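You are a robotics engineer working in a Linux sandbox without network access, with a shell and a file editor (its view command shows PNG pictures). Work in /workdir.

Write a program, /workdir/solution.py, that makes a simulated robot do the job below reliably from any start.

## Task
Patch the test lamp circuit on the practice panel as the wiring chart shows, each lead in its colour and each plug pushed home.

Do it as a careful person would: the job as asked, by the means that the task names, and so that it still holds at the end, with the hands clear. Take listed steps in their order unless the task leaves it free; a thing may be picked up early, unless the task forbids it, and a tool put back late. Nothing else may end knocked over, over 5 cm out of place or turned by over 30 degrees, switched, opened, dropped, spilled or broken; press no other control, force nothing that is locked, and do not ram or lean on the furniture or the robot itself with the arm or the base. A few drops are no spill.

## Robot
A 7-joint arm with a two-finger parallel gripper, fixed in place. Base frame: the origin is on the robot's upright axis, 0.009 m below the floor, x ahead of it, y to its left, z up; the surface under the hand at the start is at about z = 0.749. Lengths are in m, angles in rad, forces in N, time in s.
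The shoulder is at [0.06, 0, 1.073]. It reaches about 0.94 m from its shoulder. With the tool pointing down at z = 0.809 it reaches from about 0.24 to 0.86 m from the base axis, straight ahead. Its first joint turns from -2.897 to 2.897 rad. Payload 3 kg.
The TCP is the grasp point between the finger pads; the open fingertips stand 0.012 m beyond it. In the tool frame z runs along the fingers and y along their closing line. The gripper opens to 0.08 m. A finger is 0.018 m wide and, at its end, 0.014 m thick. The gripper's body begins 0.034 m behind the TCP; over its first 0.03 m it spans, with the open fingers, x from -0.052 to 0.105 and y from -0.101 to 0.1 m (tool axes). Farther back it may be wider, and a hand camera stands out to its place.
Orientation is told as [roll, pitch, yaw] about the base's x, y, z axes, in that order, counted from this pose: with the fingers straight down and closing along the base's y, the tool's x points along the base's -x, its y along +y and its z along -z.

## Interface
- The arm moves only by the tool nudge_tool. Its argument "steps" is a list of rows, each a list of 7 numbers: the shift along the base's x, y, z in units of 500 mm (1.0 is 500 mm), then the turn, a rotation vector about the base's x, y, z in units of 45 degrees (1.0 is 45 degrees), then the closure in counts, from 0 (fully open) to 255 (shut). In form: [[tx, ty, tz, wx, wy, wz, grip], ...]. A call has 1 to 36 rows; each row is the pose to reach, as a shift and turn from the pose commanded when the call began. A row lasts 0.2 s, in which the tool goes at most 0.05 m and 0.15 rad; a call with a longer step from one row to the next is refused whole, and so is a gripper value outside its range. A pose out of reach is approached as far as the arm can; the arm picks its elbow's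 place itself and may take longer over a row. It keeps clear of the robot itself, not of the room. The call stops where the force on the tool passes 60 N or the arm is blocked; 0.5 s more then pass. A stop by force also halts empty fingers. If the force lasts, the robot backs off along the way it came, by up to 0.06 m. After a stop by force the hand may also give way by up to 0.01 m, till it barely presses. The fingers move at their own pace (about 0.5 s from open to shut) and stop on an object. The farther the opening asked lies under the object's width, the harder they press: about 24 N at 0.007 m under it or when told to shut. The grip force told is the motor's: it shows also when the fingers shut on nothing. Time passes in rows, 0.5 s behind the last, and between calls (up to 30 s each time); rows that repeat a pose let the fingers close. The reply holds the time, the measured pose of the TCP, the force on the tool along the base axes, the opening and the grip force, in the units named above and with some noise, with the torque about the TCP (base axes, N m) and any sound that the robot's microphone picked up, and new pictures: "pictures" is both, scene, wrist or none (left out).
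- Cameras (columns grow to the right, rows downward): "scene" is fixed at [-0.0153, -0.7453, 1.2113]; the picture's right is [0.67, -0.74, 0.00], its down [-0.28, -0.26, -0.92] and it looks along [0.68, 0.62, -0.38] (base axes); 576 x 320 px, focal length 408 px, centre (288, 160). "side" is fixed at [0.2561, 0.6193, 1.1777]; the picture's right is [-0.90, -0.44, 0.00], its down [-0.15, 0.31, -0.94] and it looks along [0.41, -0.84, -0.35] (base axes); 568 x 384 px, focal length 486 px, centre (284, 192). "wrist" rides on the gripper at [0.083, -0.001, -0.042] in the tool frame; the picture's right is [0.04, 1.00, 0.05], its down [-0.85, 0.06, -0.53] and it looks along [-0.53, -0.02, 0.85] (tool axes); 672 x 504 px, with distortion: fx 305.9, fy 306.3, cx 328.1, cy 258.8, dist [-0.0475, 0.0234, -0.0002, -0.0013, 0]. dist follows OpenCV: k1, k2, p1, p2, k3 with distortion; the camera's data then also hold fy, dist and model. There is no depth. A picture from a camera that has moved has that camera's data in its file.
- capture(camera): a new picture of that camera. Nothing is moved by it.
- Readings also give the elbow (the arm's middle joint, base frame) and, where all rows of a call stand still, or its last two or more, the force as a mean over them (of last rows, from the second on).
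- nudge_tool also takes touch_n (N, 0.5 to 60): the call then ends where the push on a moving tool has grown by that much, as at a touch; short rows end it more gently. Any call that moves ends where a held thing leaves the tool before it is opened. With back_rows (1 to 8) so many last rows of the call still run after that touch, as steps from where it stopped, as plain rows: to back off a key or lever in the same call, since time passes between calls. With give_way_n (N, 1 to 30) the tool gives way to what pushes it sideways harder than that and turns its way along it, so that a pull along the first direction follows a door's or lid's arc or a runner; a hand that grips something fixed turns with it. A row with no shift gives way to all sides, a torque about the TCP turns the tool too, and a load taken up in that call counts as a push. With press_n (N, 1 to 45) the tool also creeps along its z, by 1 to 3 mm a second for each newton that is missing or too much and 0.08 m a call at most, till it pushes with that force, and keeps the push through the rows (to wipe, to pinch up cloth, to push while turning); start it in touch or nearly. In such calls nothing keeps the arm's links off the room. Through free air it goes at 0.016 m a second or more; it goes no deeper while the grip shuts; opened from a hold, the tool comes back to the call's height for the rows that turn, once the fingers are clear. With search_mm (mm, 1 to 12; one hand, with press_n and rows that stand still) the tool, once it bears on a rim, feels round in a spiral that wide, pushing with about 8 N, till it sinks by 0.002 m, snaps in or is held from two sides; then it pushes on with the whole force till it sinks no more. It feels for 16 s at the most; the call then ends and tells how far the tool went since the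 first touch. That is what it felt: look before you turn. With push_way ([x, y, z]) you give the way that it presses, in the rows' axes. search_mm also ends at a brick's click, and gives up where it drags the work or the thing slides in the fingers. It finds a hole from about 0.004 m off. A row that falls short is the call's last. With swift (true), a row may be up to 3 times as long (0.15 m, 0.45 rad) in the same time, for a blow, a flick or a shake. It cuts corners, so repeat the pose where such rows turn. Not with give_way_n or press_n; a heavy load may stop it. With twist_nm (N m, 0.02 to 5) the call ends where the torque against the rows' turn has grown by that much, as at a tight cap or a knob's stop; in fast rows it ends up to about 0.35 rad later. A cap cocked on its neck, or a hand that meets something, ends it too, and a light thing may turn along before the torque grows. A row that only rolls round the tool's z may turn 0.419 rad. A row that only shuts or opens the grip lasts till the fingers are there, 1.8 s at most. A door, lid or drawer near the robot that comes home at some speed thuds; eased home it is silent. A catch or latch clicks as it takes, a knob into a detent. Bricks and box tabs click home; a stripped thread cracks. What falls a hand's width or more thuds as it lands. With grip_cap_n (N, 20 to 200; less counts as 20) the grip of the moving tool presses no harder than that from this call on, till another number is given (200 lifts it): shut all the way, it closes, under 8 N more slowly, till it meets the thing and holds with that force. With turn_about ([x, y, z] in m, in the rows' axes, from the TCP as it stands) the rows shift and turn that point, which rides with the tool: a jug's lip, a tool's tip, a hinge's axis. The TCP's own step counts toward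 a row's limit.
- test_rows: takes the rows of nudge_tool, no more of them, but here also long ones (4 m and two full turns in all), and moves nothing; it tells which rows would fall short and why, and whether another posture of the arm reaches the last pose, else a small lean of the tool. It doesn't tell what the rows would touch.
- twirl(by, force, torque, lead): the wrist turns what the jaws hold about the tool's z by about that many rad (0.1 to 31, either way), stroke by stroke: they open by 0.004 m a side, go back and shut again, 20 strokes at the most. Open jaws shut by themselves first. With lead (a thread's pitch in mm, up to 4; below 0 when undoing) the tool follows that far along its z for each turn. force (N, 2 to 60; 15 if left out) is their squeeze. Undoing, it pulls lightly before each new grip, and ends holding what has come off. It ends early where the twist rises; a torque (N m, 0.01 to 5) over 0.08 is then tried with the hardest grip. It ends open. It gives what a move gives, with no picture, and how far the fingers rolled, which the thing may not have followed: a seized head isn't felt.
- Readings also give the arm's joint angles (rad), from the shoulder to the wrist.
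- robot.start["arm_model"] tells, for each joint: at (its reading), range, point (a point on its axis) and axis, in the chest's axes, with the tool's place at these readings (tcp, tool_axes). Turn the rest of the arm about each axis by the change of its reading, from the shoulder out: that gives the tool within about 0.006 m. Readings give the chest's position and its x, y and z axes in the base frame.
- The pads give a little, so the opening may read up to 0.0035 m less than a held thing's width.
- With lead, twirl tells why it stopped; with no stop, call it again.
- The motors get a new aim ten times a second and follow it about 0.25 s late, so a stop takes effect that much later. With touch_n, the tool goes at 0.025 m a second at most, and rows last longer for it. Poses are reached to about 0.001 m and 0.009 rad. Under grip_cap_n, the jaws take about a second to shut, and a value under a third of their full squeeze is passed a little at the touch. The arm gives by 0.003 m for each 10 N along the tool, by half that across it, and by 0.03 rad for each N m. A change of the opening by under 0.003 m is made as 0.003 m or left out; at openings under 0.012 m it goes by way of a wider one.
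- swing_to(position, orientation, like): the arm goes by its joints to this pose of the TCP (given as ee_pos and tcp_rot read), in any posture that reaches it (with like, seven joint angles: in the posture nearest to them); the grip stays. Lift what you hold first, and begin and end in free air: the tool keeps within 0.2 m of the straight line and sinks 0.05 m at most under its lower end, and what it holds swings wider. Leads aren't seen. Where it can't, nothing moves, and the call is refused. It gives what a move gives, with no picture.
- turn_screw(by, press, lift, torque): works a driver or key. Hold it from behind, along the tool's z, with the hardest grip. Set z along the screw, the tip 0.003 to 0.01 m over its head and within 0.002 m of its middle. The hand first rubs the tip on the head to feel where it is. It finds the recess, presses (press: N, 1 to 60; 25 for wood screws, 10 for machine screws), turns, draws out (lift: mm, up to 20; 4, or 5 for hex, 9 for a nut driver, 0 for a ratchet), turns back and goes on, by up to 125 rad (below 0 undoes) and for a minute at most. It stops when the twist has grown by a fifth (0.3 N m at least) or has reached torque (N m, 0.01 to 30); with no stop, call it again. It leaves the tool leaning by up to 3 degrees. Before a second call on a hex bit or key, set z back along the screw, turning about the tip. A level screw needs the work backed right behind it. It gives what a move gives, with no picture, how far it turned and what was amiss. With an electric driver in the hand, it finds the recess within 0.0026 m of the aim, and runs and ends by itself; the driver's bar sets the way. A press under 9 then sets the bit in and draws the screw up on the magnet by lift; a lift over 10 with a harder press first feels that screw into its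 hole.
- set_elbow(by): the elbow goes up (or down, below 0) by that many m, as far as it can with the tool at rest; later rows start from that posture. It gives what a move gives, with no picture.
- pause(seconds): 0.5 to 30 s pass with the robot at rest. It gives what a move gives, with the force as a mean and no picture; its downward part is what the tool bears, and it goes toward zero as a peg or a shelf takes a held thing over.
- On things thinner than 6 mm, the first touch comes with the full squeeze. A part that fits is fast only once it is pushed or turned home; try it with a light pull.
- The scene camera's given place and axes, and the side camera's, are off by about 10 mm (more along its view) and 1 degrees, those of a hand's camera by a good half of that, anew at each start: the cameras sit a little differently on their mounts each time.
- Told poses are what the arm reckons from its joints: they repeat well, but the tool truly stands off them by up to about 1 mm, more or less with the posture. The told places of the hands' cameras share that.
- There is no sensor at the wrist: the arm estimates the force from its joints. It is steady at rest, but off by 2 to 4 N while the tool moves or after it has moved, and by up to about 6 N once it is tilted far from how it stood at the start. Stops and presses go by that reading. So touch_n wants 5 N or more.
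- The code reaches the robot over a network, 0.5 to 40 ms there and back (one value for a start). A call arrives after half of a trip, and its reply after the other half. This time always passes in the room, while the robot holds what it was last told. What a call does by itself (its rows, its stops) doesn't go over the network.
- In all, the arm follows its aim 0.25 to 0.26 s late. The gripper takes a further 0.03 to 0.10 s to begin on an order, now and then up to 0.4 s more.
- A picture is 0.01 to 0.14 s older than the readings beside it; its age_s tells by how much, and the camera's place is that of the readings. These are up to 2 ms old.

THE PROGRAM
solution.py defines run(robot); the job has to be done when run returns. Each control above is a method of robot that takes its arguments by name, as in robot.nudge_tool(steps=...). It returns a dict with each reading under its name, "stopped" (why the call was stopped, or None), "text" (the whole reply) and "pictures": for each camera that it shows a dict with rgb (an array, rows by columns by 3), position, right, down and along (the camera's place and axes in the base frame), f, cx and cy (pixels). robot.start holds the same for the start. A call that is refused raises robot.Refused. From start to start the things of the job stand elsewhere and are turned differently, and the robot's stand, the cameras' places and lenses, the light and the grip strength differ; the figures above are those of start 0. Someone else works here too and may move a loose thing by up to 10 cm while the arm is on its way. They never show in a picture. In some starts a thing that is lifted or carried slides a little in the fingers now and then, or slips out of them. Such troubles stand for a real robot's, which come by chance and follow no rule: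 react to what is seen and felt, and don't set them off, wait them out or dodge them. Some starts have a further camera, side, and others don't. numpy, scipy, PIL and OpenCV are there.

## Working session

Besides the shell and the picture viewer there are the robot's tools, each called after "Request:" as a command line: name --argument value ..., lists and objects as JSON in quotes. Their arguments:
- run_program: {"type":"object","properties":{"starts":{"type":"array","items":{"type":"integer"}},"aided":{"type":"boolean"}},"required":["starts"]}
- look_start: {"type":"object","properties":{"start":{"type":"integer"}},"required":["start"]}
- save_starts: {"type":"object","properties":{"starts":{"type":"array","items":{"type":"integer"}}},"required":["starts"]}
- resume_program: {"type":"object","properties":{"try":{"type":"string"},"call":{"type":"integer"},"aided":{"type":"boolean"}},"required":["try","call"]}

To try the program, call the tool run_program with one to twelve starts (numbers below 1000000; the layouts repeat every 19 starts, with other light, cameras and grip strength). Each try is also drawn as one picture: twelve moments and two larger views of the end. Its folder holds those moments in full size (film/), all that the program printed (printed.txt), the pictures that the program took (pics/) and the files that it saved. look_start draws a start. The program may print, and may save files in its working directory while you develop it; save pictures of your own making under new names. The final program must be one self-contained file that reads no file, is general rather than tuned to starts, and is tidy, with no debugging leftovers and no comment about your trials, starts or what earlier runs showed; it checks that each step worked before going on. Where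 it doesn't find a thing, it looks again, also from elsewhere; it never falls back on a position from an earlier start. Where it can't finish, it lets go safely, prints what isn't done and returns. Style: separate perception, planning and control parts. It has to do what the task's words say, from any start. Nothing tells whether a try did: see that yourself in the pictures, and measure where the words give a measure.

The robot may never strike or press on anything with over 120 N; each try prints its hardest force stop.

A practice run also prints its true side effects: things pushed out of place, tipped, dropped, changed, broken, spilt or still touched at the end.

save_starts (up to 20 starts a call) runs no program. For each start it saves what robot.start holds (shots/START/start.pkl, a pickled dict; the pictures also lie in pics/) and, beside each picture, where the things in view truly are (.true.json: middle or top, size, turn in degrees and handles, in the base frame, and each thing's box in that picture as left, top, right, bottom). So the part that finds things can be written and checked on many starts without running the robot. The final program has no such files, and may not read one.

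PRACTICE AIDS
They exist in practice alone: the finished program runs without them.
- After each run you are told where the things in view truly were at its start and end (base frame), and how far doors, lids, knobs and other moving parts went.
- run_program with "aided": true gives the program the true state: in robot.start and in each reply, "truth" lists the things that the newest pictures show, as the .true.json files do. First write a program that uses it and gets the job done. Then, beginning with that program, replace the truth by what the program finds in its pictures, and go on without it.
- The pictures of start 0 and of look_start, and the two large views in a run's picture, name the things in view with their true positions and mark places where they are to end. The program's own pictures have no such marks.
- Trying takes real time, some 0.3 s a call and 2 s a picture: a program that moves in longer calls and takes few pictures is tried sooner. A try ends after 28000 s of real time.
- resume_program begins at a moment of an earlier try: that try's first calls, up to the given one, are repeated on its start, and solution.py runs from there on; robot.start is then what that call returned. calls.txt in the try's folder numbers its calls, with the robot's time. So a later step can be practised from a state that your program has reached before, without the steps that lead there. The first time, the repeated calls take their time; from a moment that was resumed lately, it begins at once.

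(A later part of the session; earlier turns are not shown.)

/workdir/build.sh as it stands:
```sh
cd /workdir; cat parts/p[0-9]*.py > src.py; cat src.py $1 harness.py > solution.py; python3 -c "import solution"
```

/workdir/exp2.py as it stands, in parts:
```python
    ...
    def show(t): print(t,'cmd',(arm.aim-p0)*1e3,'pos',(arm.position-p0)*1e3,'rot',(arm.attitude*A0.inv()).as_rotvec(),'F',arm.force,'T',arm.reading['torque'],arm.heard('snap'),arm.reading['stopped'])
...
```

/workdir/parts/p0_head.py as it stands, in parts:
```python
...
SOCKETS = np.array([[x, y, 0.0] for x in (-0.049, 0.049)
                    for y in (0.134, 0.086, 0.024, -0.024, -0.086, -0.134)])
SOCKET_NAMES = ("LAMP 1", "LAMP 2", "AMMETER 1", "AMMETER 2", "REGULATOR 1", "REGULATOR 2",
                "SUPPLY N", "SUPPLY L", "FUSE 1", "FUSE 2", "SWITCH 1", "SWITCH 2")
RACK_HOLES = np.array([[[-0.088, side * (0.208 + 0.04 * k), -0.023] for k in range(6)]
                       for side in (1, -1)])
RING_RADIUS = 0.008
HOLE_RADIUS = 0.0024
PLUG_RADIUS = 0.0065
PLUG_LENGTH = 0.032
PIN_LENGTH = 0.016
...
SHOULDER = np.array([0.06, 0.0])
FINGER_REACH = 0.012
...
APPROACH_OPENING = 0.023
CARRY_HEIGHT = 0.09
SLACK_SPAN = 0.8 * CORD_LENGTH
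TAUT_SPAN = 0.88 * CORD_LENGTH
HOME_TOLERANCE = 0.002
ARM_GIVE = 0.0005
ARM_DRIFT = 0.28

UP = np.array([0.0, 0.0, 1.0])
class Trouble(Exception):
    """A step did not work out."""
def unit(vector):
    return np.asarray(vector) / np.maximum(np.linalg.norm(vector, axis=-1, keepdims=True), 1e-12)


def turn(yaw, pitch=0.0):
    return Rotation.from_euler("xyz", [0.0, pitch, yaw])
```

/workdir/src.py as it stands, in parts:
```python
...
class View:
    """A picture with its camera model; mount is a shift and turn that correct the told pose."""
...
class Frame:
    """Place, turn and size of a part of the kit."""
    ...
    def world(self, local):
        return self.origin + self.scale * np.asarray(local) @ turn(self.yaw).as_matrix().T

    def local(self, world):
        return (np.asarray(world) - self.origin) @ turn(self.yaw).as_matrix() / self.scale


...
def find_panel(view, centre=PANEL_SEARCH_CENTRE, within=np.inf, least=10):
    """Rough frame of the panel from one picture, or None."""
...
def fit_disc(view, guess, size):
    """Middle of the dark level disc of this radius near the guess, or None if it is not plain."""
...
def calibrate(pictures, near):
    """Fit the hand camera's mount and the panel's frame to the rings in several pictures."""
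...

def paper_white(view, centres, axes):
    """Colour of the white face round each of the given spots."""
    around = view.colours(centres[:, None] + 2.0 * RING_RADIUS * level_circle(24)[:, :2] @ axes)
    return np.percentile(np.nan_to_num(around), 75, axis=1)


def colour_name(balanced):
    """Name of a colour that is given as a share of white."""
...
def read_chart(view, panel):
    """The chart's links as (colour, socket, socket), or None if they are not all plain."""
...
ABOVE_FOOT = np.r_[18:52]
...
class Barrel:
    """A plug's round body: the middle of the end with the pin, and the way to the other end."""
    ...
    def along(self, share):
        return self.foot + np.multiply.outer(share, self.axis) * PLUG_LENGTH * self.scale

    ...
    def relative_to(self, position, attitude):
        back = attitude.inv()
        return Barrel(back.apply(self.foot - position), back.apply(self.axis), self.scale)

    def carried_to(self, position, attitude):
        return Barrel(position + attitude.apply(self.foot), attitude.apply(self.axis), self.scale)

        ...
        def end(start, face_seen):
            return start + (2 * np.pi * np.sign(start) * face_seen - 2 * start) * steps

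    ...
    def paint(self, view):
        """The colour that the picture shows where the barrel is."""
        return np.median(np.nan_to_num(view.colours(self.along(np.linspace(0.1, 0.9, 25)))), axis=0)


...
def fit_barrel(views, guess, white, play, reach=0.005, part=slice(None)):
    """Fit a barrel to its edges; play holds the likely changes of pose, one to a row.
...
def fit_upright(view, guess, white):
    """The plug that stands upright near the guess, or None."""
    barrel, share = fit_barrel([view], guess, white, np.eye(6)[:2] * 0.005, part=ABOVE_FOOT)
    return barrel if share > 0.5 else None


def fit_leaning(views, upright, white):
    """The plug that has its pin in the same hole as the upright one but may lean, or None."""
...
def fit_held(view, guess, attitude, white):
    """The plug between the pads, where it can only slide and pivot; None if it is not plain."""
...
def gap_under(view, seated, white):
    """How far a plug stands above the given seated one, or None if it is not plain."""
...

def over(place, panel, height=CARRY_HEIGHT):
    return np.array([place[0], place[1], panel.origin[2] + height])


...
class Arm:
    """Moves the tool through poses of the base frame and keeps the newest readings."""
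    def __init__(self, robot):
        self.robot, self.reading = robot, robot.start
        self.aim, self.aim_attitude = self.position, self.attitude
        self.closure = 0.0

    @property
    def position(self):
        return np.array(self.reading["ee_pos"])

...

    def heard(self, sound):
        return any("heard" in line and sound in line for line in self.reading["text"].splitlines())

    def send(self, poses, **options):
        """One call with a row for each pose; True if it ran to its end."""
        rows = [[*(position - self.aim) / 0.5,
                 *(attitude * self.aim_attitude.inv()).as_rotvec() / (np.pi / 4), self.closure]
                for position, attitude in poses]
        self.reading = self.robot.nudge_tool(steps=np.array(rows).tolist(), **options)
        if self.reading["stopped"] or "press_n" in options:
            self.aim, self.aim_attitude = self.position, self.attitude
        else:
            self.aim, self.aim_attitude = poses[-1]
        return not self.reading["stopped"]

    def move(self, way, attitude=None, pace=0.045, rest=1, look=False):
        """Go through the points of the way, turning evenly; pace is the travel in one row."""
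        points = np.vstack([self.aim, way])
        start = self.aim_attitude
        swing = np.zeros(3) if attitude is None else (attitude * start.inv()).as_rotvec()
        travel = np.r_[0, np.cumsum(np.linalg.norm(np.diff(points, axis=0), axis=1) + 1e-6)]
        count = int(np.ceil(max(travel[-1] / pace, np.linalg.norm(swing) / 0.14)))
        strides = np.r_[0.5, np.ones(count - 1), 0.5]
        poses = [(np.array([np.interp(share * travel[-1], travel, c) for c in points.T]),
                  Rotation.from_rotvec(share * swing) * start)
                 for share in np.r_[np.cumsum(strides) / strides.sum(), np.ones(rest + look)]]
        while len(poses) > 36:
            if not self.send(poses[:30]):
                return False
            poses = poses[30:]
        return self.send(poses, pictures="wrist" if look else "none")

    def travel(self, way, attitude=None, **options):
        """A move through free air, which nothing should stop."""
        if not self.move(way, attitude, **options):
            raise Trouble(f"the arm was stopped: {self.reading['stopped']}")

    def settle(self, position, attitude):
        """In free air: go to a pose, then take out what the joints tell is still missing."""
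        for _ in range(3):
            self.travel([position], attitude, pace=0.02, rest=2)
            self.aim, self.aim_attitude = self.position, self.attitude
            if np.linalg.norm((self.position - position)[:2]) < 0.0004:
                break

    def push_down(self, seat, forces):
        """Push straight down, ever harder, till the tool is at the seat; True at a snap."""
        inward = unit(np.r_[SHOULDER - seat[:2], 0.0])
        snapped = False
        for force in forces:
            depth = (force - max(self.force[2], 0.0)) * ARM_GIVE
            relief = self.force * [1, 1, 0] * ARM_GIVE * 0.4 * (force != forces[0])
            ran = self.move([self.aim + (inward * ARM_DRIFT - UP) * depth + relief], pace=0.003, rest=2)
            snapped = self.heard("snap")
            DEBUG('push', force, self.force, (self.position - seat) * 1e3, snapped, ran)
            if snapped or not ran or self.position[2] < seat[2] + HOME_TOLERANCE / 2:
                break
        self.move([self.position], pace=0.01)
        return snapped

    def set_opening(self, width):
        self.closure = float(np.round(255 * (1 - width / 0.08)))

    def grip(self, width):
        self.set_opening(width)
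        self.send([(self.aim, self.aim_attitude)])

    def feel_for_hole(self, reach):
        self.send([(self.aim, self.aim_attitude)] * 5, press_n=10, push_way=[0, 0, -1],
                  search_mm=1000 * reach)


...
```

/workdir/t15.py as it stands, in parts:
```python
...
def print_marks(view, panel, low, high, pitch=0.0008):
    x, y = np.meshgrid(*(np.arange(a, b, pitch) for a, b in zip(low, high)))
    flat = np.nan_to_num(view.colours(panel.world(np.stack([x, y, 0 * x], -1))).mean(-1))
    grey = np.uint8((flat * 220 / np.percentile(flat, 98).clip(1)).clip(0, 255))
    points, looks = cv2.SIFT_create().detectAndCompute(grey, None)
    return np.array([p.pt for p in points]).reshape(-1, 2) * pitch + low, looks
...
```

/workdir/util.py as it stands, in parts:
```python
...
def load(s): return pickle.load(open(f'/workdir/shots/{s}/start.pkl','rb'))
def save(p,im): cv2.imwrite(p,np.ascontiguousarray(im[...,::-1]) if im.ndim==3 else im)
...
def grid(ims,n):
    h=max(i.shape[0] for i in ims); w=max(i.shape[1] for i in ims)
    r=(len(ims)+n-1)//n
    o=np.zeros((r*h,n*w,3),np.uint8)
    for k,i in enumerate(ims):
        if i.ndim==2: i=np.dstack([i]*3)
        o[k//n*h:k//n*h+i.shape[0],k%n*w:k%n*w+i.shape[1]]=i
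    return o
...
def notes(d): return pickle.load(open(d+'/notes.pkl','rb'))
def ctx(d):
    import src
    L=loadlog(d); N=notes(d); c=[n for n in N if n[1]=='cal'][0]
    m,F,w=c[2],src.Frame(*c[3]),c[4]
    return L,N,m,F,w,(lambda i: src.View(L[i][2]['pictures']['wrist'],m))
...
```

```bash
cd /workdir && cp -r parts v/parts_009 && python3 - <<'EOF'
import re
p='parts/p0_head.py'; s=open(p).read()
s=s.replace("RING_RADIUS = 0.008\n","PANEL_FACE = np.array([[-0.072, -0.163], [0.125, 0.163]])\nRING_RADIUS = 0.008\n")
s=s.replace("HOME_TOLERANCE = 0.002\n","HOME_TOLERANCE = 0.002\nFIRM_PUSH = 15.0\nSNAG_PULL = 8.0\n")
open(p,'w').write(s)

p='parts/p1_panel.py'; s=open(p).read()
s=s.replace('''def paper_white(''','''def print_marks(view, panel, margin=0.0, pitch=0.0008):
    """Places in the panel's frame, and looks, of the telling marks on and around its face."""
    low, high = PANEL_FACE + [[-margin], [margin]]
    x, y = np.meshgrid(*(np.arange(a, b, pitch) for a, b in zip(low, high)))
    flat = np.nan_to_num(view.colours(panel.world(np.stack([x, y, 0 * x], -1))).mean(-1))
    grey = np.uint8((220 * flat / max(np.percentile(flat, 98), 1.0)).clip(0, 255))
    marks, looks = cv2.SIFT_create().detectAndCompute(grey, None)
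    return low + pitch * np.reshape([mark.pt for mark in marks], (-1, 2)), looks


def track_panel(view, panel, known_marks):
    """The panel's frame as it is now, found by its known marks; None if they do not show."""
    (known, known_looks), (places, looks) = known_marks, print_marks(view, panel, margin=0.13)
    pairs = cv2.BFMatcher(crossCheck=True).match(known_looks, looks) if len(places) else []
    if len(pairs) < 30:
        return None
    change, agreeing = cv2.estimateAffinePartial2D(known[[pair.queryIdx for pair in pairs]],
                                                   places[[pair.trainIdx for pair in pairs]],
                                                   ransacReprojThreshold=0.0012)
    if change is None or agreeing.sum() < 30:
        return None
    return Frame(panel.world([*change[:, 2], 0.0]),
                 panel.yaw + np.arctan2(change[1, 0], change[0, 0]), panel.scale)


def paper_white(''')
open(p,'w').write(s)

p='parts/p4_arm.py'; s=open(p).read()
s=s.replace('''        self.closure = 0.0

''','''        self.closure, self.snaps = 0.0, 0

''')
s=s.replace('''    def heard(self, sound):
        return any("heard" in line and sound in line for line in self.reading["text"].splitlines())

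''','')
s=s.replace('''        if self.reading["stopped"] or "press_n"''','''        self.snaps += any("heard" in line and "snap" in line
                          for line in self.reading["text"].splitlines())
        if self.reading["stopped"] or "press_n"''')
a=s.index('    def push_down'); b=s.index('    def set_opening')
s=s[:a]+'''    def push_down(self, seat, forces):
        """Push straight down, ever harder, till the tool bears firmly at the seat; then ease off."""
        inward, snaps = unit(np.r_[SHOULDER - seat[:2], 0.0]), self.snaps
        self.move([np.r_[self.aim[:2], seat[2] + 0.003]], pace=0.004)
        for force in forces:
            depth = (force - max(self.force[2], 0.0)) * ARM_GIVE
            relief = self.force * [1, 1, 0] * ARM_GIVE * 0.4 * (force != forces[0])
            ran = self.move([self.aim + (inward * ARM_DRIFT - UP) * depth + relief], pace=0.003, rest=2)
            gap = self.position[2] - seat[2]
            DEBUG('push', force, self.force, (self.position - seat) * 1e3, self.snaps > snaps, ran)
            arrived = self.snaps > snaps or gap < HOME_TOLERANCE / 2
            if not ran or (arrived and self.force[2] > FIRM_PUSH) or gap < -PIN_LENGTH / 2:
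                break
        self.move([self.position], pace=0.01)

'''+s[b:]
open(p,'w').write(s)
EOF
cat > parts/p3_plan.py <<'EOF'


# --------------------------------------------------------------------------------------------
# Planning (places are in the panel's frame)
# --------------------------------------------------------------------------------------------

# Arches that lift the cord over standing plugs: share of the way, shift to the chart, height.
ARCH_OVER_MATE = ((0.3, 0.03, 0.17), (1.1, 0.02, 0.19))
ARCH_FROM_RACK = ((0.3, -0.03, 0.19), (0.7, -0.04, 0.17))


@dataclass(eq=False)
class Plug:
    """One end of a lead, with the hole that its pin was last in."""
    colour: str
    place: np.ndarray
    home: bool = False


def assign_leads(links, leads):
    """Give each link a near lead of its colour; gives (lead, sockets) in working order.

    The cords leave the plugs toward the chart, so links that touch the far row come first.
    """
    goals = [SOCKETS[sockets] for _, *sockets in links]
    distance = np.array([[np.linalg.norm((first.place + second.place) / 2 - goal.mean(0))
                          for first, second in leads] for goal in goals])
    unlike = np.array([[lead[0].colour != colour for lead in leads] for colour, *_ in links])
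    pairs = [pair for pair in zip(*linear_sum_assignment(distance ** 2 + 99 * unlike))
             if not unlike[pair]]
    pairs.sort(key=lambda pair: (-goals[pair[0]][:, 0].max(), distance[pair]))
    return [(leads[lead], goals[link]) for link, lead in pairs]


def passes(start, other, goal):
    """Whether a plug carried along the panel from start to goal goes by the other place."""
    return (start[1] - other[1]) * (goal[1] - other[1]) < -0.001


def order_ends(lead, sockets):
    """The two (plug, socket) moves that keep the cord slack and cross it least, or None."""
    options = []
    for (mover, anchor), (first, second) in itertools.product((lead, lead[::-1]),
                                                              (sockets, sockets[::-1])):
        crossings = sum([passes(mover.place, anchor.place, first), passes(anchor.place, first, second)])
        span = np.linalg.norm((first - anchor.place)[:2])
        if span < SLACK_SPAN:
            options.append(((crossings, span), [(mover, first), (anchor, second)]))
    return min(options, key=lambda option: option[0])[1] if options else None


def plan_moves(lead, sockets, free_holes):
    """The (plug, hole) moves for a lead; a short one first has an end put in a nearer rack hole."""
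    def distance(place):
        return np.linalg.norm(place - sockets.mean(0))

    moves = order_ends(lead, sockets)
    if moves:
        return moves
    near, far = sorted(lead, key=lambda plug: distance(plug.place))
    for hole in sorted(free_holes, key=distance):
        moves = order_ends((Plug(near.colour, hole), far), sockets)
        if moves and np.linalg.norm(hole - far.place) < SLACK_SPAN:
            return [(near, hole)] + [(far if plug is far else near, goal) for plug, goal in moves]
    raise Trouble("the lead is too short to reach from the rack")


def over(place, height=CARRY_HEIGHT):
    return np.array([place[0], place[1], height])


def plan_carry(start, goal, mate, plugs):
    """The way from above the start to above the goal for a plug whose cord leads to its mate."""
    if mate.home:
        arch = ARCH_OVER_MATE if passes(start, mate.place, goal) else ()
    else:
        arch = ARCH_FROM_RACK if any(p.home and passes(start, p.place, goal) for p in plugs) else ()
    way = np.array([over(start), *(over(start + share * (goal - start) + [shift, 0, 0], height)
                                   for share, shift, height in arch), over(goal)])
    if np.linalg.norm(way - mate.place - UP * PLUG_LENGTH, axis=1).max() > TAUT_SPAN:
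        raise Trouble("the cord would be pulled taut")
    return way


def open_links(links, leads):
    """The links that have no lead of their colour home in both sockets."""
    def sockets_of(lead):
        return {np.linalg.norm(SOCKETS - plug.place, axis=1).argmin() for plug in lead if plug.home}

    return [(colour, *sockets) for colour, *sockets in links
            if not any(lead[0].colour == colour and sockets_of(lead) == set(sockets) for lead in leads)]
EOF
cat > parts/p5_job.py <<'EOF'


class Surveyor:
    """Takes the hand camera to viewpoints, and to further ones where a thing is not found."""

    OVERVIEW = ((0.0, 0.0, 0.17), 0.0, 0.4)

    def __init__(self, arm):
        self.arm = arm
        self.mount, self.panel, self.marks, self.white = np.zeros(6), None, None, None

    @property
    def view(self):
        return View(self.arm.picture, self.mount)

    def look(self, place, yaw=0.0, pitch=0.0):
        self.arm.travel([self.panel.world(place)], turn(self.panel.yaw + yaw, pitch), look=True)
        return self.view

    def upright(self, place):
        return Barrel(self.panel.world(place), UP, self.panel.scale)

    def colour_of(self, barrel):
        return colour_name(barrel.paint(self.view) / self.white)

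    def glimpses(self):
        """Rough frames of the panel, from the start picture and from a row of lookouts."""
        yield find_panel(self.view)
        for reach, bearing in itertools.product((0.5, 0.58), (0.0, 0.5, -0.5, 1.0, -1.0)):
            self.arm.travel([turn(bearing).apply([reach, 0.0, 1.1])], turn(bearing), look=True)
            yield find_panel(self.view)

    def survey_panel(self):
        viewpoints = (self.OVERVIEW, ((0.02, 0.04, 0.13), 0.7), ((0.0, 0.0, 0.08), 0.0),
                      ((0.02, -0.04, 0.13), -0.7), ((-0.04, 0.0, 0.2), 0.0, -0.2))
        for rough in filter(None, self.glimpses()):
            self.panel, pictures = rough, []
            for viewpoint in viewpoints:
                self.look(*viewpoint)
                pictures.append(self.arm.picture)
            fitted = calibrate(pictures, rough.origin)
            if fitted:
                self.mount, self.panel = fitted
                overview = View(pictures[0], self.mount)
                whites = paper_white(overview, self.panel.world(SOCKETS), np.eye(3)[:2])
                self.white, self.marks = np.median(whites, axis=0), print_marks(overview, self.panel)
                DEBUG('cal', self.mount, self.panel, self.white)
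                return
        raise Trouble("the panel was not found")

    def follow_panel(self):
        """Take the panel's place anew from the newest picture; True if it shows there."""
        found = track_panel(self.view, self.panel, self.marks)
        DEBUG('follow', found)
        self.panel = found or self.panel
        return found is not None

    def refind_panel(self):
        for viewpoint in (self.OVERVIEW, ((-0.04, 0.06, 0.25), 0.0, 0.2), ((0.0, -0.06, 0.25), 0.0, 0.4)):
            self.look(*viewpoint)
            if self.follow_panel():
                return
        raise Trouble("the panel was not found again")

    def survey_chart(self):
        for viewpoint in (((0.04, 0.0, 0.24), 0.0, -0.44), ((0.0, 0.0, 0.24), 0.0, -0.6),
                          ((0.02, 0.06, 0.26), -0.2, -0.4), ((0.02, -0.06, 0.2), 0.2, -0.6)):
            links = read_chart(self.look(*viewpoint), self.panel)
            DEBUG('chart', links)
            if links:
                return links
            self.follow_panel()
        raise Trouble("the chart could not be read")

    def survey_rack(self, holes):
        """The holes of one rack, and the leads that stand in neighbouring pairs of them."""
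        for offset in ((0.06, 0.0, 0.15), (0.04, 0.05, 0.12), (0.04, -0.05, 0.12)):
            view = self.look(holes.mean(0) + offset)
            barrels = [fit_upright(view, self.upright(hole), self.white) for hole in holes]
            colours = [barrel and self.colour_of(barrel) for barrel in barrels]
            shifts = [self.panel.local(barrel.foot) - hole for barrel, hole in zip(barrels, holes) if barrel]
            pairs = [set(colours[k:k + 2]) - {None} for k in range(0, len(holes), 2)]
            DEBUG('rack', colours)
            if all(len(pair) == 1 for pair in pairs) and colours.count(None) <= 1:
                break
            self.refind_panel()
        holes = holes + (np.median(shifts, axis=0) if shifts else 0.0)
        return list(holes), [tuple(Plug(*pair, hole) for hole in holes[2 * k:2 * k + 2])
                             for k, pair in enumerate(pairs) if len(pair) == 1]

    def locate(self, plug):
        """The plug as it stands or leans in its hole, or None if it is not there."""
        self.arm.travel([self.panel.world(over(plug.place))], turn(self.panel.yaw + 0.5), rest=0)
        for yaws in ((0.5, -0.5), (-0.15, 0.85)):
            views = [self.look(plug.place + UP * 0.072, yaw) for yaw in yaws]
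            barrel = fit_leaning(views, self.upright(plug.place), self.white)
            DEBUG('locate', barrel, barrel and self.colour_of(barrel))
            if barrel and self.colour_of(barrel) == plug.colour:
                return barrel
        return None

    def find_hole(self, place):
        """The middle of the socket or rack hole that the hand is above."""
        radius = (RING_RADIUS if on_panel(place) else HOLE_RADIUS) * self.panel.scale
        found = fit_disc(self.view, self.panel.world(place), radius)
        for yaw in (0.4, -0.4):
            if found is None:
                self.follow_panel()
                found = fit_disc(self.look(over(place), yaw), self.panel.world(place), radius)
        DEBUG('hole', None if found is None else (found - self.panel.world(place)) * 1e3)
        if found is None and not self.follow_panel():
            raise Trouble("the hole was not found")
        return place if found is None else self.panel.local(found)

    def looks_home(self, plug):
        """Whether the newest picture shows the plug, in its colour, right down on its socket."""
        seated = self.upright(plug.place)
        gap = gap_under(self.view, seated, self.white)
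        DEBUG('gap', plug.colour, gap and gap * 1e3)
        return gap is not None and abs(gap) < HOME_TOLERANCE and self.colour_of(seated) == plug.colour


class Patcher:
    """Carries plugs from the racks to the sockets and pushes them home."""

    def __init__(self, robot):
        self.arm = Arm(robot)
        self.surveyor = Surveyor(self.arm)
        self.links, self.holes, self.leads = [], [], []
        self.held = None

    @property
    def panel(self):
        return self.surveyor.panel

    @property
    def plugs(self):
        return [plug for lead in self.leads for plug in lead]

    def mate(self, plug):
        return self.plugs[self.plugs.index(plug) ^ 1]

    def rise(self):
        place = self.panel.local(self.arm.aim)
        self.arm.move([self.panel.world(over(place, max(place[2], CARRY_HEIGHT)))], pace=0.03, look=True)

    def let_go(self):
        self.arm.grip(APPROACH_OPENING)
        self.held = None
        self.rise()

    def gripping(self):
        return 0.6 < self.arm.opening / (2 * PLUG_RADIUS * self.panel.scale) < 1.1

    def check_grip(self):
        if not self.gripping():
            raise Trouble("the plug is not between the fingers")

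    def pick(self, barrel):
        """Take a standing plug by its top, leaning with it, and draw it out of its hole."""
        arm, lean = self.arm, turn(-self.panel.yaw).apply(barrel.axis)
        attitude = turn(self.panel.yaw, np.arctan2(lean[0], lean[2]))
        back, pin = attitude.apply(UP), barrel.along(-0.25)
        squared = Barrel(pin + back * np.linalg.norm(barrel.foot - pin), back, barrel.scale)
        between = (barrel.grip_point + squared.grip_point) / 2
        arm.set_opening(APPROACH_OPENING + np.linalg.norm(barrel.grip_point - squared.grip_point))
        arm.settle(between + back * 0.022, attitude)
        arm.travel([between], pace=0.012)
        DEBUG('at grip', (arm.position - between) * 1e3, arm.force)
        if np.linalg.norm(arm.position - between) > 0.003:
            raise Trouble("the fingers met something on the way to the plug")
        arm.set_opening(0.0)
        arm.travel([squared.grip_point], rest=3)
        self.check_grip()
        self.held = squared.relative_to(arm.position, arm.attitude)
        self.held.foot[1] = self.held.axis[1] = 0.0
        arm.travel([arm.aim + back * 0.025], pace=0.012, rest=0)

    def pose_for(self, place):
        """The pose of the hand that has the held plug upright with its foot at this place."""
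        attitude = turn(self.panel.yaw, -np.arctan2(self.held.axis[0], self.held.axis[2]))
        return self.panel.world(place) - attitude.apply(self.held.foot), attitude

    def check_hold(self):
        """See in the newest picture whether the plug has slid in the fingers."""
        arm = self.arm
        self.check_grip()
        expected = self.held.carried_to(arm.position, arm.attitude)
        seen = fit_held(self.surveyor.view, expected, arm.attitude, self.surveyor.white)
        DEBUG('held', expected, seen)
        if seen and np.linalg.norm(seen.tip - expected.tip) > 0.004:
            self.held = seen.relative_to(arm.position, arm.attitude)

    def carry(self, plug, goal):
        way = plan_carry(plug.place, goal, self.mate(plug), self.plugs)
        self.arm.travel(self.panel.world(way), turn(self.panel.yaw), pace=0.03, look=True)
        if np.linalg.norm(self.arm.force) > SNAG_PULL:
            raise Trouble("the cord is caught")
        self.check_hold()

    def enter(self, hole):
        """Put the held plug's pin a good way into the hole; gives the hand's place at its end."""
        arm, pin = self.arm, PIN_LENGTH * self.panel.scale
        for reach in (0.003, 0.006):
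            seat, attitude = self.pose_for(hole)
            arm.settle(seat + UP * (pin + 0.004), attitude)
            arm.move([seat + UP * (pin - 0.007)], pace=0.004, rest=2)
            DEBUG('enter', (arm.position - seat) * 1e3, arm.force)
            if arm.position[2] - seat[2] < pin - 0.0023:
                arm.move([seat + UP * 0.004], pace=0.004, rest=2)
                DEBUG('deeper', (arm.position - seat) * 1e3, arm.force)
            if arm.position[2] - seat[2] > 0.6 * pin:
                arm.feel_for_hole(reach)
                DEBUG('felt', (arm.position - seat) * 1e3, arm.force)
            if arm.position[2] - seat[2] <= 0.6 * pin:
                return seat
            arm.travel([seat + UP * (pin + 0.02)], look=True)
            self.check_hold()
        raise Trouble("the pin did not find its hole")

    def press_top(self, plug):
        """Push the plug home with the tips of the shut fingers; True if its top ends low enough."""
        arm, snaps = self.arm, self.arm.snaps
        seat = self.surveyor.upright(plug.place).along(1.0) + UP * FINGER_REACH
        arm.set_opening(0.0)
        arm.travel([self.panel.world(over(plug.place))], turn(self.panel.yaw))
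        arm.settle(seat + UP * 0.012, turn(self.panel.yaw))
        arm.push_down(seat, (20, 32, 43, 53))
        gap = arm.position[2] - seat[2]
        DEBUG('top', gap * 1e3, arm.snaps > snaps)
        self.rise()
        return arm.snaps > snaps or abs(gap) < HOME_TOLERANCE

    def transfer(self, plug, goal):
        """Take the plug to a rack hole and stand it there, or to a socket and push it home."""
        arm, snaps = self.arm, self.arm.snaps
        if self.held is None:
            barrel = self.surveyor.locate(plug)
            if barrel is None:
                raise Trouble("the plug was not found")
            self.pick(barrel)
        self.carry(plug, goal)
        hole = self.surveyor.find_hole(goal)
        seat = self.enter(hole)
        plug.place = hole
        if on_panel(hole):
            arm.push_down(seat, (24, 33, 42))
        else:
            arm.move([np.r_[arm.aim[:2], seat[2]]], pace=0.005)
        self.let_go()
        if on_panel(hole):
            plug.home = (self.surveyor.looks_home(plug) and arm.snaps > snaps) or self.press_top(plug)
            if not plug.home:
                raise Trouble("the plug did not go home")

    def set_down(self):
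        """Give up a held plug gently: lower it till it bears on something, then open."""
        if self.held and self.gripping():
            self.arm.move([self.arm.aim - UP * 0.15], pace=0.005, touch_n=7)
        self.let_go()

    def persist(self, plug, goal, tries=3):
        """Transfer the plug; after a trouble, back off, look again and go on from there."""
        for _ in range(tries):
            try:
                return self.transfer(plug, goal)
            except Trouble as trouble:
                print(f"With a {plug.colour} plug: {trouble}.")
            if self.held and self.gripping():
                self.rise()
            else:
                self.let_go()
                self.surveyor.refind_panel()
        self.set_down()
        raise Trouble(f"gave up on a {plug.colour} lead")

    def patch(self, lead, sockets):
        free = [hole for hole in self.holes
                if all(np.linalg.norm(hole - plug.place) > 0.01 for plug in self.plugs)]
        for plug, goal in plan_moves(lead, sockets, free):
            DEBUG('PLUG', plug.colour, np.linalg.norm(SOCKETS - goal, axis=1).argmin() if on_panel(goal) else 'P')
            self.persist(plug, goal)

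    def inspect(self):
        """Look at each seated plug once more, and press those that are not plainly home."""
        self.arm.set_opening(0.08)
        self.surveyor.refind_panel()
        doubtful = [plug for plug in self.plugs if plug.home]
        for y in (0.09, 0.0, -0.09):
            self.surveyor.look((-0.03, y, 0.11))
            doubtful = [plug for plug in doubtful
                        if abs(plug.place[1] - y) > 0.05 or not self.surveyor.looks_home(plug)]
        for plug in doubtful:
            plug.home = self.press_top(plug)

    def work(self):
        self.surveyor.survey_panel()
        self.links = self.surveyor.survey_chart()
        for rack in RACK_HOLES:
            holes, leads = self.surveyor.survey_rack(rack)
            self.holes += holes
            self.leads += leads
        if not self.leads:
            raise Trouble("no leads were found")
        for lead, sockets in assign_leads(self.links, self.leads):
            try:
                self.patch(lead, sockets)
            except Trouble as trouble:
                print(f"Going on without it: {trouble}.")
        self.inspect()

    def withdraw(self):
        if self.panel:
            self.set_down()
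            self.arm.set_opening(0.08)
            self.arm.move([self.panel.world((0.02, 0.0, 0.18))], turn(self.panel.yaw, 0.3), look=True)

    def report(self):
        missing = open_links(self.links, self.leads)
        for colour, first, second in missing:
            print(f"Not done: the {colour} lead from {SOCKET_NAMES[first]} to {SOCKET_NAMES[second]}.")
        if not missing:
            print("All leads are patched and home." if self.links else "Not done: no lead is patched.")


def run(robot):
    patcher = Patcher(robot)
    try:
        patcher.work()
    except (Trouble, robot.Refused) as trouble:
        print(f"Stopped: {trouble}.")
    patcher.withdraw()
    patcher.report()
EOF
python3 - <<'EOF'
p='/workdir/parts/p3_plan.py'; s=open(p).read()
s=s.replace('''def over(place''','''def on_panel(place):
    return bool(np.all((PANEL_FACE[0] < place[:2]) & (place[:2] < PANEL_FACE[1])))


def over(place''')
open(p,'w').write(s)
p='/workdir/parts/p4_arm.py'; s=open(p).read()
s=s.replace("rest=1, look=False):","rest=1, look=False, **options):").replace("self.send(poses[:30])","self.send(poses[:30], **options)").replace('''else "none")''','''else "none", **options)''')
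open(p,'w').write(s)
p='/workdir/parts/p0_head.py'; s=open(p).read()
s=s.replace("CARRY_HEIGHT = 0.09\n","CARRY_HEIGHT = 0.092\n")
open(p,'w').write(s)
EOF
sh build.sh && python3 - <<'EOF'
from src import *
np.set_printoptions(precision=3,suppress=True)
import pickle
N=pickle.load(open('runs/009_start100/notes.pkl','rb'))
links=[n for n in N if n[1]=='chart'][0][2]; R=[n[2] for n in N if n[1]=='rack']
leads=[tuple(Plug(c[k],h) for h in H[k:k+2]) for c,H in zip(R,RACK_HOLES) for k in (0,2,4)]
plugs=[p for l in leads for p in l]
for lead,s in assign_leads(links,leads):
    free=[h for h in RACK_HOLES.reshape(-1,3) if all(np.linalg.norm(h-p.place)>.01 for p in plugs)]
    for p,g in plan_moves(lead,s,free):
        m=plugs[plugs.index(p)^1]; w=plan_carry(p.place,g,m,plugs)
        print(p.colour,p.place,g,len(w),np.linalg.norm(w-m.place-UP*PLUG_LENGTH,axis=1)); p.place=g; p.home=on_panel(g)
print(open_links(links,leads))
EOF
```

```text
yellow [-0.088 -0.208 -0.023] [-0.049 -0.134  0.   ] 2 [0.092 0.146]
yellow [-0.088 -0.248 -0.023] [ 0.049 -0.134  0.   ] 2 [0.135 0.115]
black [-0.088  0.408 -0.023] [-0.049  0.134  0.   ] 2 [0.092 0.251]
black [-0.088  0.368 -0.023] [0.049 0.134 0.   ] 2 [0.245 0.115]
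red [-0.088 -0.328 -0.023] [ 0.049 -0.086  0.   ] 4 [0.092 0.184 0.214 0.258]
red [-0.088 -0.288 -0.023] [ 0.049 -0.024  0.   ] 4 [0.251 0.196 0.184 0.086]
red [-0.088  0.328 -0.023] [0.049 0.086 0.   ] 4 [0.092 0.184 0.214 0.258]
red [-0.088  0.288 -0.023] [0.049 0.024 0.   ] 4 [0.251 0.196 0.184 0.086]
yellow [-0.088  0.248 -0.023] [-0.049 -0.024  0.   ] 4 [0.092 0.187 0.221 0.249]
yellow [-0.088  0.208 -0.023] [-0.049 -0.086  0.   ] 4 [0.243 0.199 0.184 0.086]
[('blue', 1, 2)]
```

```bash
cd /workdir && cat > t16.py <<'EOF'
from src import *
np.set_printoptions(precision=3,suppress=True)
import pickle
for s in range(100,112):
    N=pickle.load(open(f'runs/009_start{s}/notes.pkl','rb')); print(s,[''.join((c or '?')[:3][-1] for c in n[2]) for n in N if n[1]=='rack'])
links=[n for n in N if n[1]=='chart'][0][2]; R=[n[2] for n in N if n[1]=='rack']
leads=[tuple(Plug(c[k] or c[k+1],h) for h in H[k:k+2]) for c,H in zip((R[0],R[-1]),RACK_HOLES) for k in (0,2,4)]
plugs=[p for l in leads for p in l]
for lead,s in assign_leads(links,leads):
    free=[h for h in RACK_HOLES.reshape(-1,3) if all(np.linalg.norm(h-p.place)>.01 for p in plugs)]
    for p,g in plan_moves(lead,s,free):
        m=plugs[plugs.index(p)^1]; w=plan_carry(p.place,g,m,plugs)
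        print(p.colour,p.place,g,len(w),np.linalg.norm(w-m.place-UP*PLUG_LENGTH,axis=1)); p.place=g; p.home=on_panel(g)
print(open_links(links,leads))
EOF
python3 t16.py
```

```text
100 ['llddaa', 'llddaa', 'dduull']
101 ['llddaa', 'llddaa', 'dduull']
102 ['llddaa', 'llddaa', 'dduull']
103 ['llddaa', 'llddaa', 'dduull']
104 ['llddaa', 'llddaa', 'dduull']
105 ['llddaa', 'llddaa', 'dduull']
106 ['llddaa', 'llddaa', 'dduull']
107 ['llddaa', 'llddaa', 'dduull']
108 ['llddaa', 'llddaa', 'dduull']
109 ['llddaa', 'llddaa', 'dduull']
110 ['llddaa', 'llddaa', 'dduull', 'dduull']
111 ['llddaa', 'llddaa', 'dduull']
red [-0.088 -0.208 -0.023] [ 0.049 -0.024  0.   ] 2 [0.092 0.275]
red [-0.088 -0.248 -0.023] [ 0.049 -0.086  0.   ] 2 [0.269 0.086]
yellow [-0.088 -0.408 -0.023] [-0.049 -0.134  0.   ] 2 [0.092 0.251]
yellow [-0.088 -0.368 -0.023] [ 0.049 -0.134  0.   ] 2 [0.245 0.115]
black [-0.088  0.408 -0.023] [-0.049  0.134  0.   ] 2 [0.092 0.251]
black [-0.088  0.368 -0.023] [0.049 0.134 0.   ] 2 [0.245 0.115]
red [-0.088  0.328 -0.023] [0.049 0.086 0.   ] 4 [0.092 0.184 0.214 0.258]
red [-0.088  0.288 -0.023] [0.049 0.024 0.   ] 4 [0.251 0.196 0.184 0.086]
yellow [-0.088  0.248 -0.023] [-0.049 -0.024  0.   ] 4 [0.092 0.187 0.221 0.249]
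yellow [-0.088  0.208 -0.023] [-0.049 -0.086  0.   ] 4 [0.243 0.199 0.184 0.086]
blue [-0.088 -0.288 -0.023] [-0.088 -0.208 -0.023] 2 [0.092 0.146]
blue [-0.088 -0.328 -0.023] [-0.049  0.024  0.   ] 4 [0.146 0.182 0.205 0.249]
blue [-0.088 -0.208 -0.023] [-0.049  0.086  0.   ] 4 [0.243 0.199 0.184 0.086]
[]
```

```bash
cd /workdir && cat > t17.py <<'EOF'
from util import *
from src import *
np.set_printoptions(precision=2,suppress=True)
ims=[]
for s in range(100,112):
    L,N,m,F,w,V=ctx(f'runs/009_start{s}'); R=[n[0] for n in N if n[1]=='rack']; out=[]
    for i in R:
        v=V(i); H=RACK_HOLES[int(F.local(v.origin)[1]<0)]
        out.append(np.array([fit_barrel([v],Barrel(F.world(h),UP,F.scale),w,np.eye(6)[:2]*.005,part=ABOVE_FOOT)[1] for h in H]))
        if s in (100,110): ims.append((255*(v.rgb[::,::]/255)**.7).astype(np.uint8))
    print(s,*out)
save('v/a.png',cv2.resize(grid(ims[:6],3),None,fx=.8,fy=.8,interpolation=cv2.INTER_AREA))
EOF
python3 t17.py
```

```text
100 [0.94 0.94 0.94 0.85 0.35 0.91] [1.   0.94 0.94 0.88 0.65 0.68] [0.65 0.91 0.82 0.97 0.97 0.97]
101 [0.94 0.94 0.91 0.85 0.5  0.85] [0.94 0.97 0.97 0.94 0.76 0.65] [0.79 0.91 0.82 0.91 0.94 1.  ]
102 [0.91 0.94 0.91 0.88 0.5  0.71] [0.85 1.   1.   0.97 0.76 0.59] [0.71 0.97 0.97 0.97 0.97 1.  ]
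103 [1.   0.94 0.94 0.88 0.44 0.79] [0.65 0.94 1.   0.94 0.74 0.62] [0.68 0.97 0.79 0.91 1.   1.  ]
104 [1.   0.97 0.94 0.97 0.38 0.59] [0.94 1.   0.91 0.97 0.76 0.62] [0.76 0.94 0.94 0.94 0.97 1.  ]
105 [0.97 0.85 0.94 0.94 0.44 0.85] [0.94 0.94 0.91 1.   0.71 0.56] [0.79 0.97 0.94 0.97 1.   1.  ]
106 [0.97 0.94 0.91 0.85 0.35 0.79] [0.79 1.   1.   1.   0.85 0.62] [0.74 0.82 0.97 0.91 1.   0.97]
107 [0.94 0.88 0.91 0.94 0.44 0.97] [0.62 1.   0.91 0.94 0.71 0.62] [0.82 0.82 0.82 0.91 1.   1.  ]
108 [0.97 0.94 0.94 0.88 0.32 0.59] [0.   1.   1.   0.94 0.79 0.68] [0.79 0.88 0.94 0.97 0.91 1.  ]
109 [0.97 0.91 0.88 0.91 0.38 0.71] [1.   1.   1.   0.97 0.71 0.71] [0.71 0.94 0.85 0.91 0.97 1.  ]
110 [0.97 0.97 0.94 0.82 0.35 0.74] [0.94 1.   0.97 0.97 0.82 0.74] [0.5  0.85 1.   0.97 0.94 1.  ] [0.91 0.97 0.94 0.85 1.   1.  ]
111 [0.97 0.79 0.94 0.88 0.47 0.97] [0.94 1.   0.94 0.91 0.79 0.74] [0.65 0.94 0.88 1.   0.94 1.  ]
```

View /workdir/v/a.png

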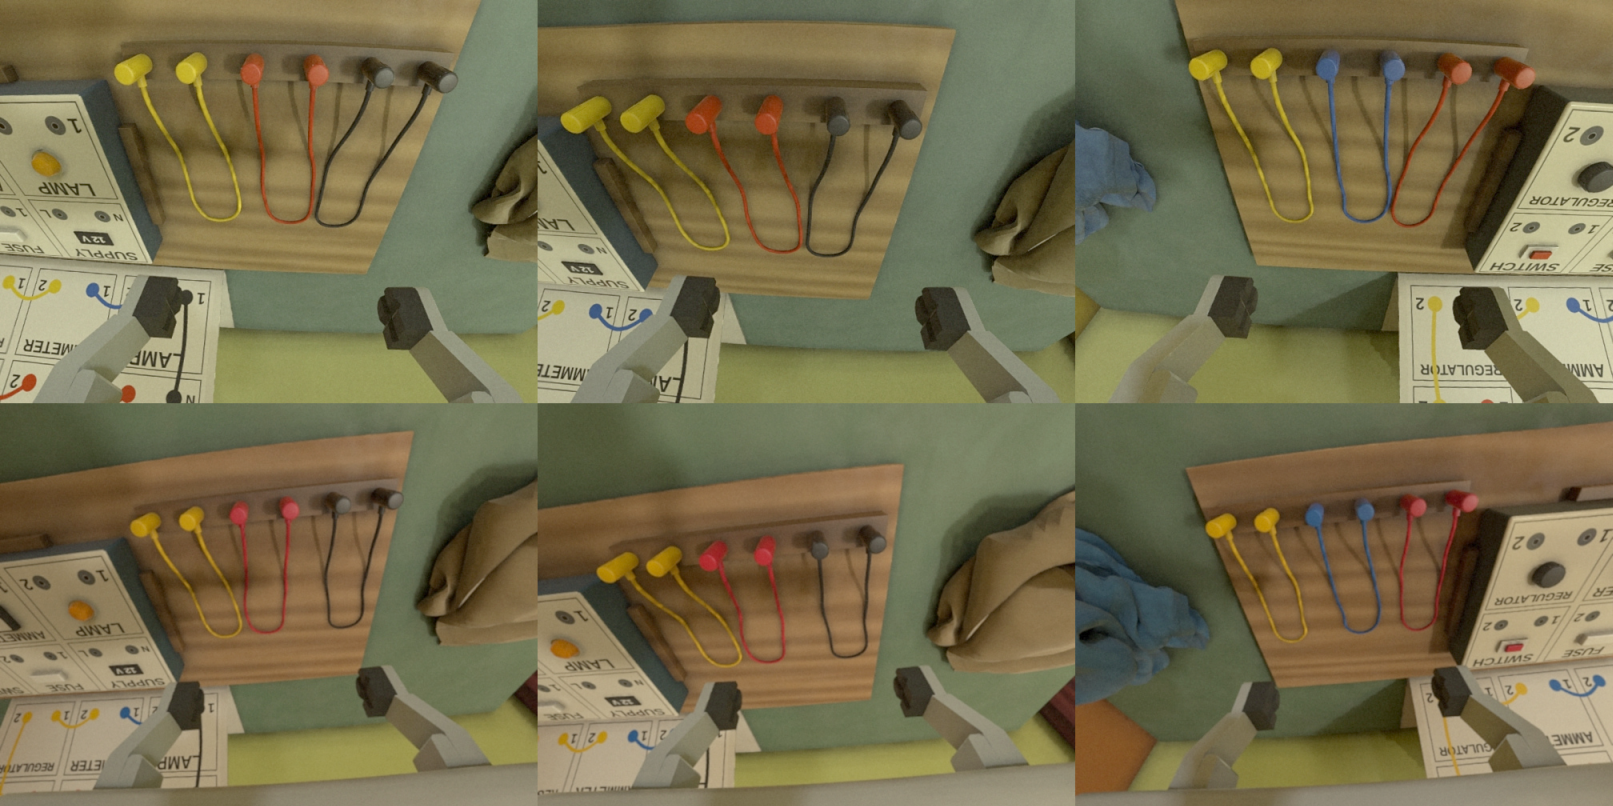

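```bash
cd /workdir && python3 - <<'EOF'
p='/workdir/parts/p5_job.py'; s=open(p).read()
a=s.index('    def survey_rack'); b=s.index('    def locate')
s=s[:a]+'''    def survey_rack(self, holes):
        """The holes of one rack, and the leads that stand in neighbouring pairs of them."""
        colours, shifts = [None] * len(holes), []
        for offset in ((0.04, 0.05, 0.12), (0.04, -0.05, 0.12), (0.06, 0.0, 0.15), (0.02, 0.0, 0.12)):
            view = self.look(holes.mean(0) + offset)
            barrels = [fit_upright(view, self.upright(hole), self.white) for hole in holes]
            seen = {k: barrel for k, barrel in enumerate(barrels) if barrel}
            if len(seen) <= len(holes) / 2:
                self.refind_panel()
                continue
            for k, barrel in seen.items():
                colours[k] = self.colour_of(barrel)
                shifts.append(self.panel.local(barrel.foot) - holes[k])
            DEBUG('rack', list(colours))
            if all(colours) and colours[::2] == colours[1::2]:
                break
        if shifts:
            holes = holes + np.median(shifts, axis=0)
        return list(holes), [tuple(Plug(colours[k] or colours[k + 1], hole) for hole in holes[k:k + 2])
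                             for k in range(0, len(holes), 2) if any(colours[k:k + 2])]

'''+s[b:]
s=s.replace('''        """Take the panel's place anew from the newest picture; True if it shows there."""
        found = track_panel(self.view, self.panel, self.marks)
        DEBUG('follow', found)
        self.panel = found or self.panel
''','''        """See in the newest picture whether the panel has moved; False if it does not show."""
        found = track_panel(self.view, self.panel, self.marks)
        DEBUG('follow', found)
        if found and abs(found.world(SOCKETS) - self.panel.world(SOCKETS)).max() > 0.001:
            self.panel = found
''')
open(p,'w').write(s)
EOF
cat > inj1.py <<'EOF'

_carry = Patcher.carry
COUNT = [0]
class Stop(Exception): pass
def carry(self, plug, goal):
    k = COUNT[0]; COUNT[0] += 1
    rng = np.random.default_rng(int(abs(self.arm.robot.start['pictures']['scene']['position'][0]) * 1e5))
    when, share = rng.integers(0, 13), rng.uniform(0.05, 1.0)
    if k != when:
        return _carry(self, plug, goal)
    way = np.vstack([self.arm.aim, self.panel.world(plan_carry(plug.place, goal, self.mate(plug), self.plugs))])
    t = np.r_[0, np.cumsum(np.linalg.norm(np.diff(way, axis=0), axis=1))]; t /= t[-1]
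    end = [np.interp(share, t, c) for c in way.T]
    self.arm.travel(np.vstack([way[t < share], end]), turn(self.panel.yaw), pace=0.03)
    self.arm.grip(0.03); self.arm.set_opening(0.08)
    print('drop', when, round(share, 2), plug.colour)
    spot = (self.panel.local(end) + self.mate(plug).place) / 2
    DEBUG('drop', plug.colour, self.panel.local(end), self.mate(plug).place, [(p.colour, p.place) for p in self.plugs if p is not plug])
    for dy in (0, 0.07, -0.07):
        self.surveyor.look((0.03, spot[1] + dy, 0.17), 0, 0.3)
    raise Stop
Patcher.carry = carry
def run(robot):
    try: Patcher(robot).work()
    except Stop: pass
EOF
sh build.sh
```

```text
(no output)
```

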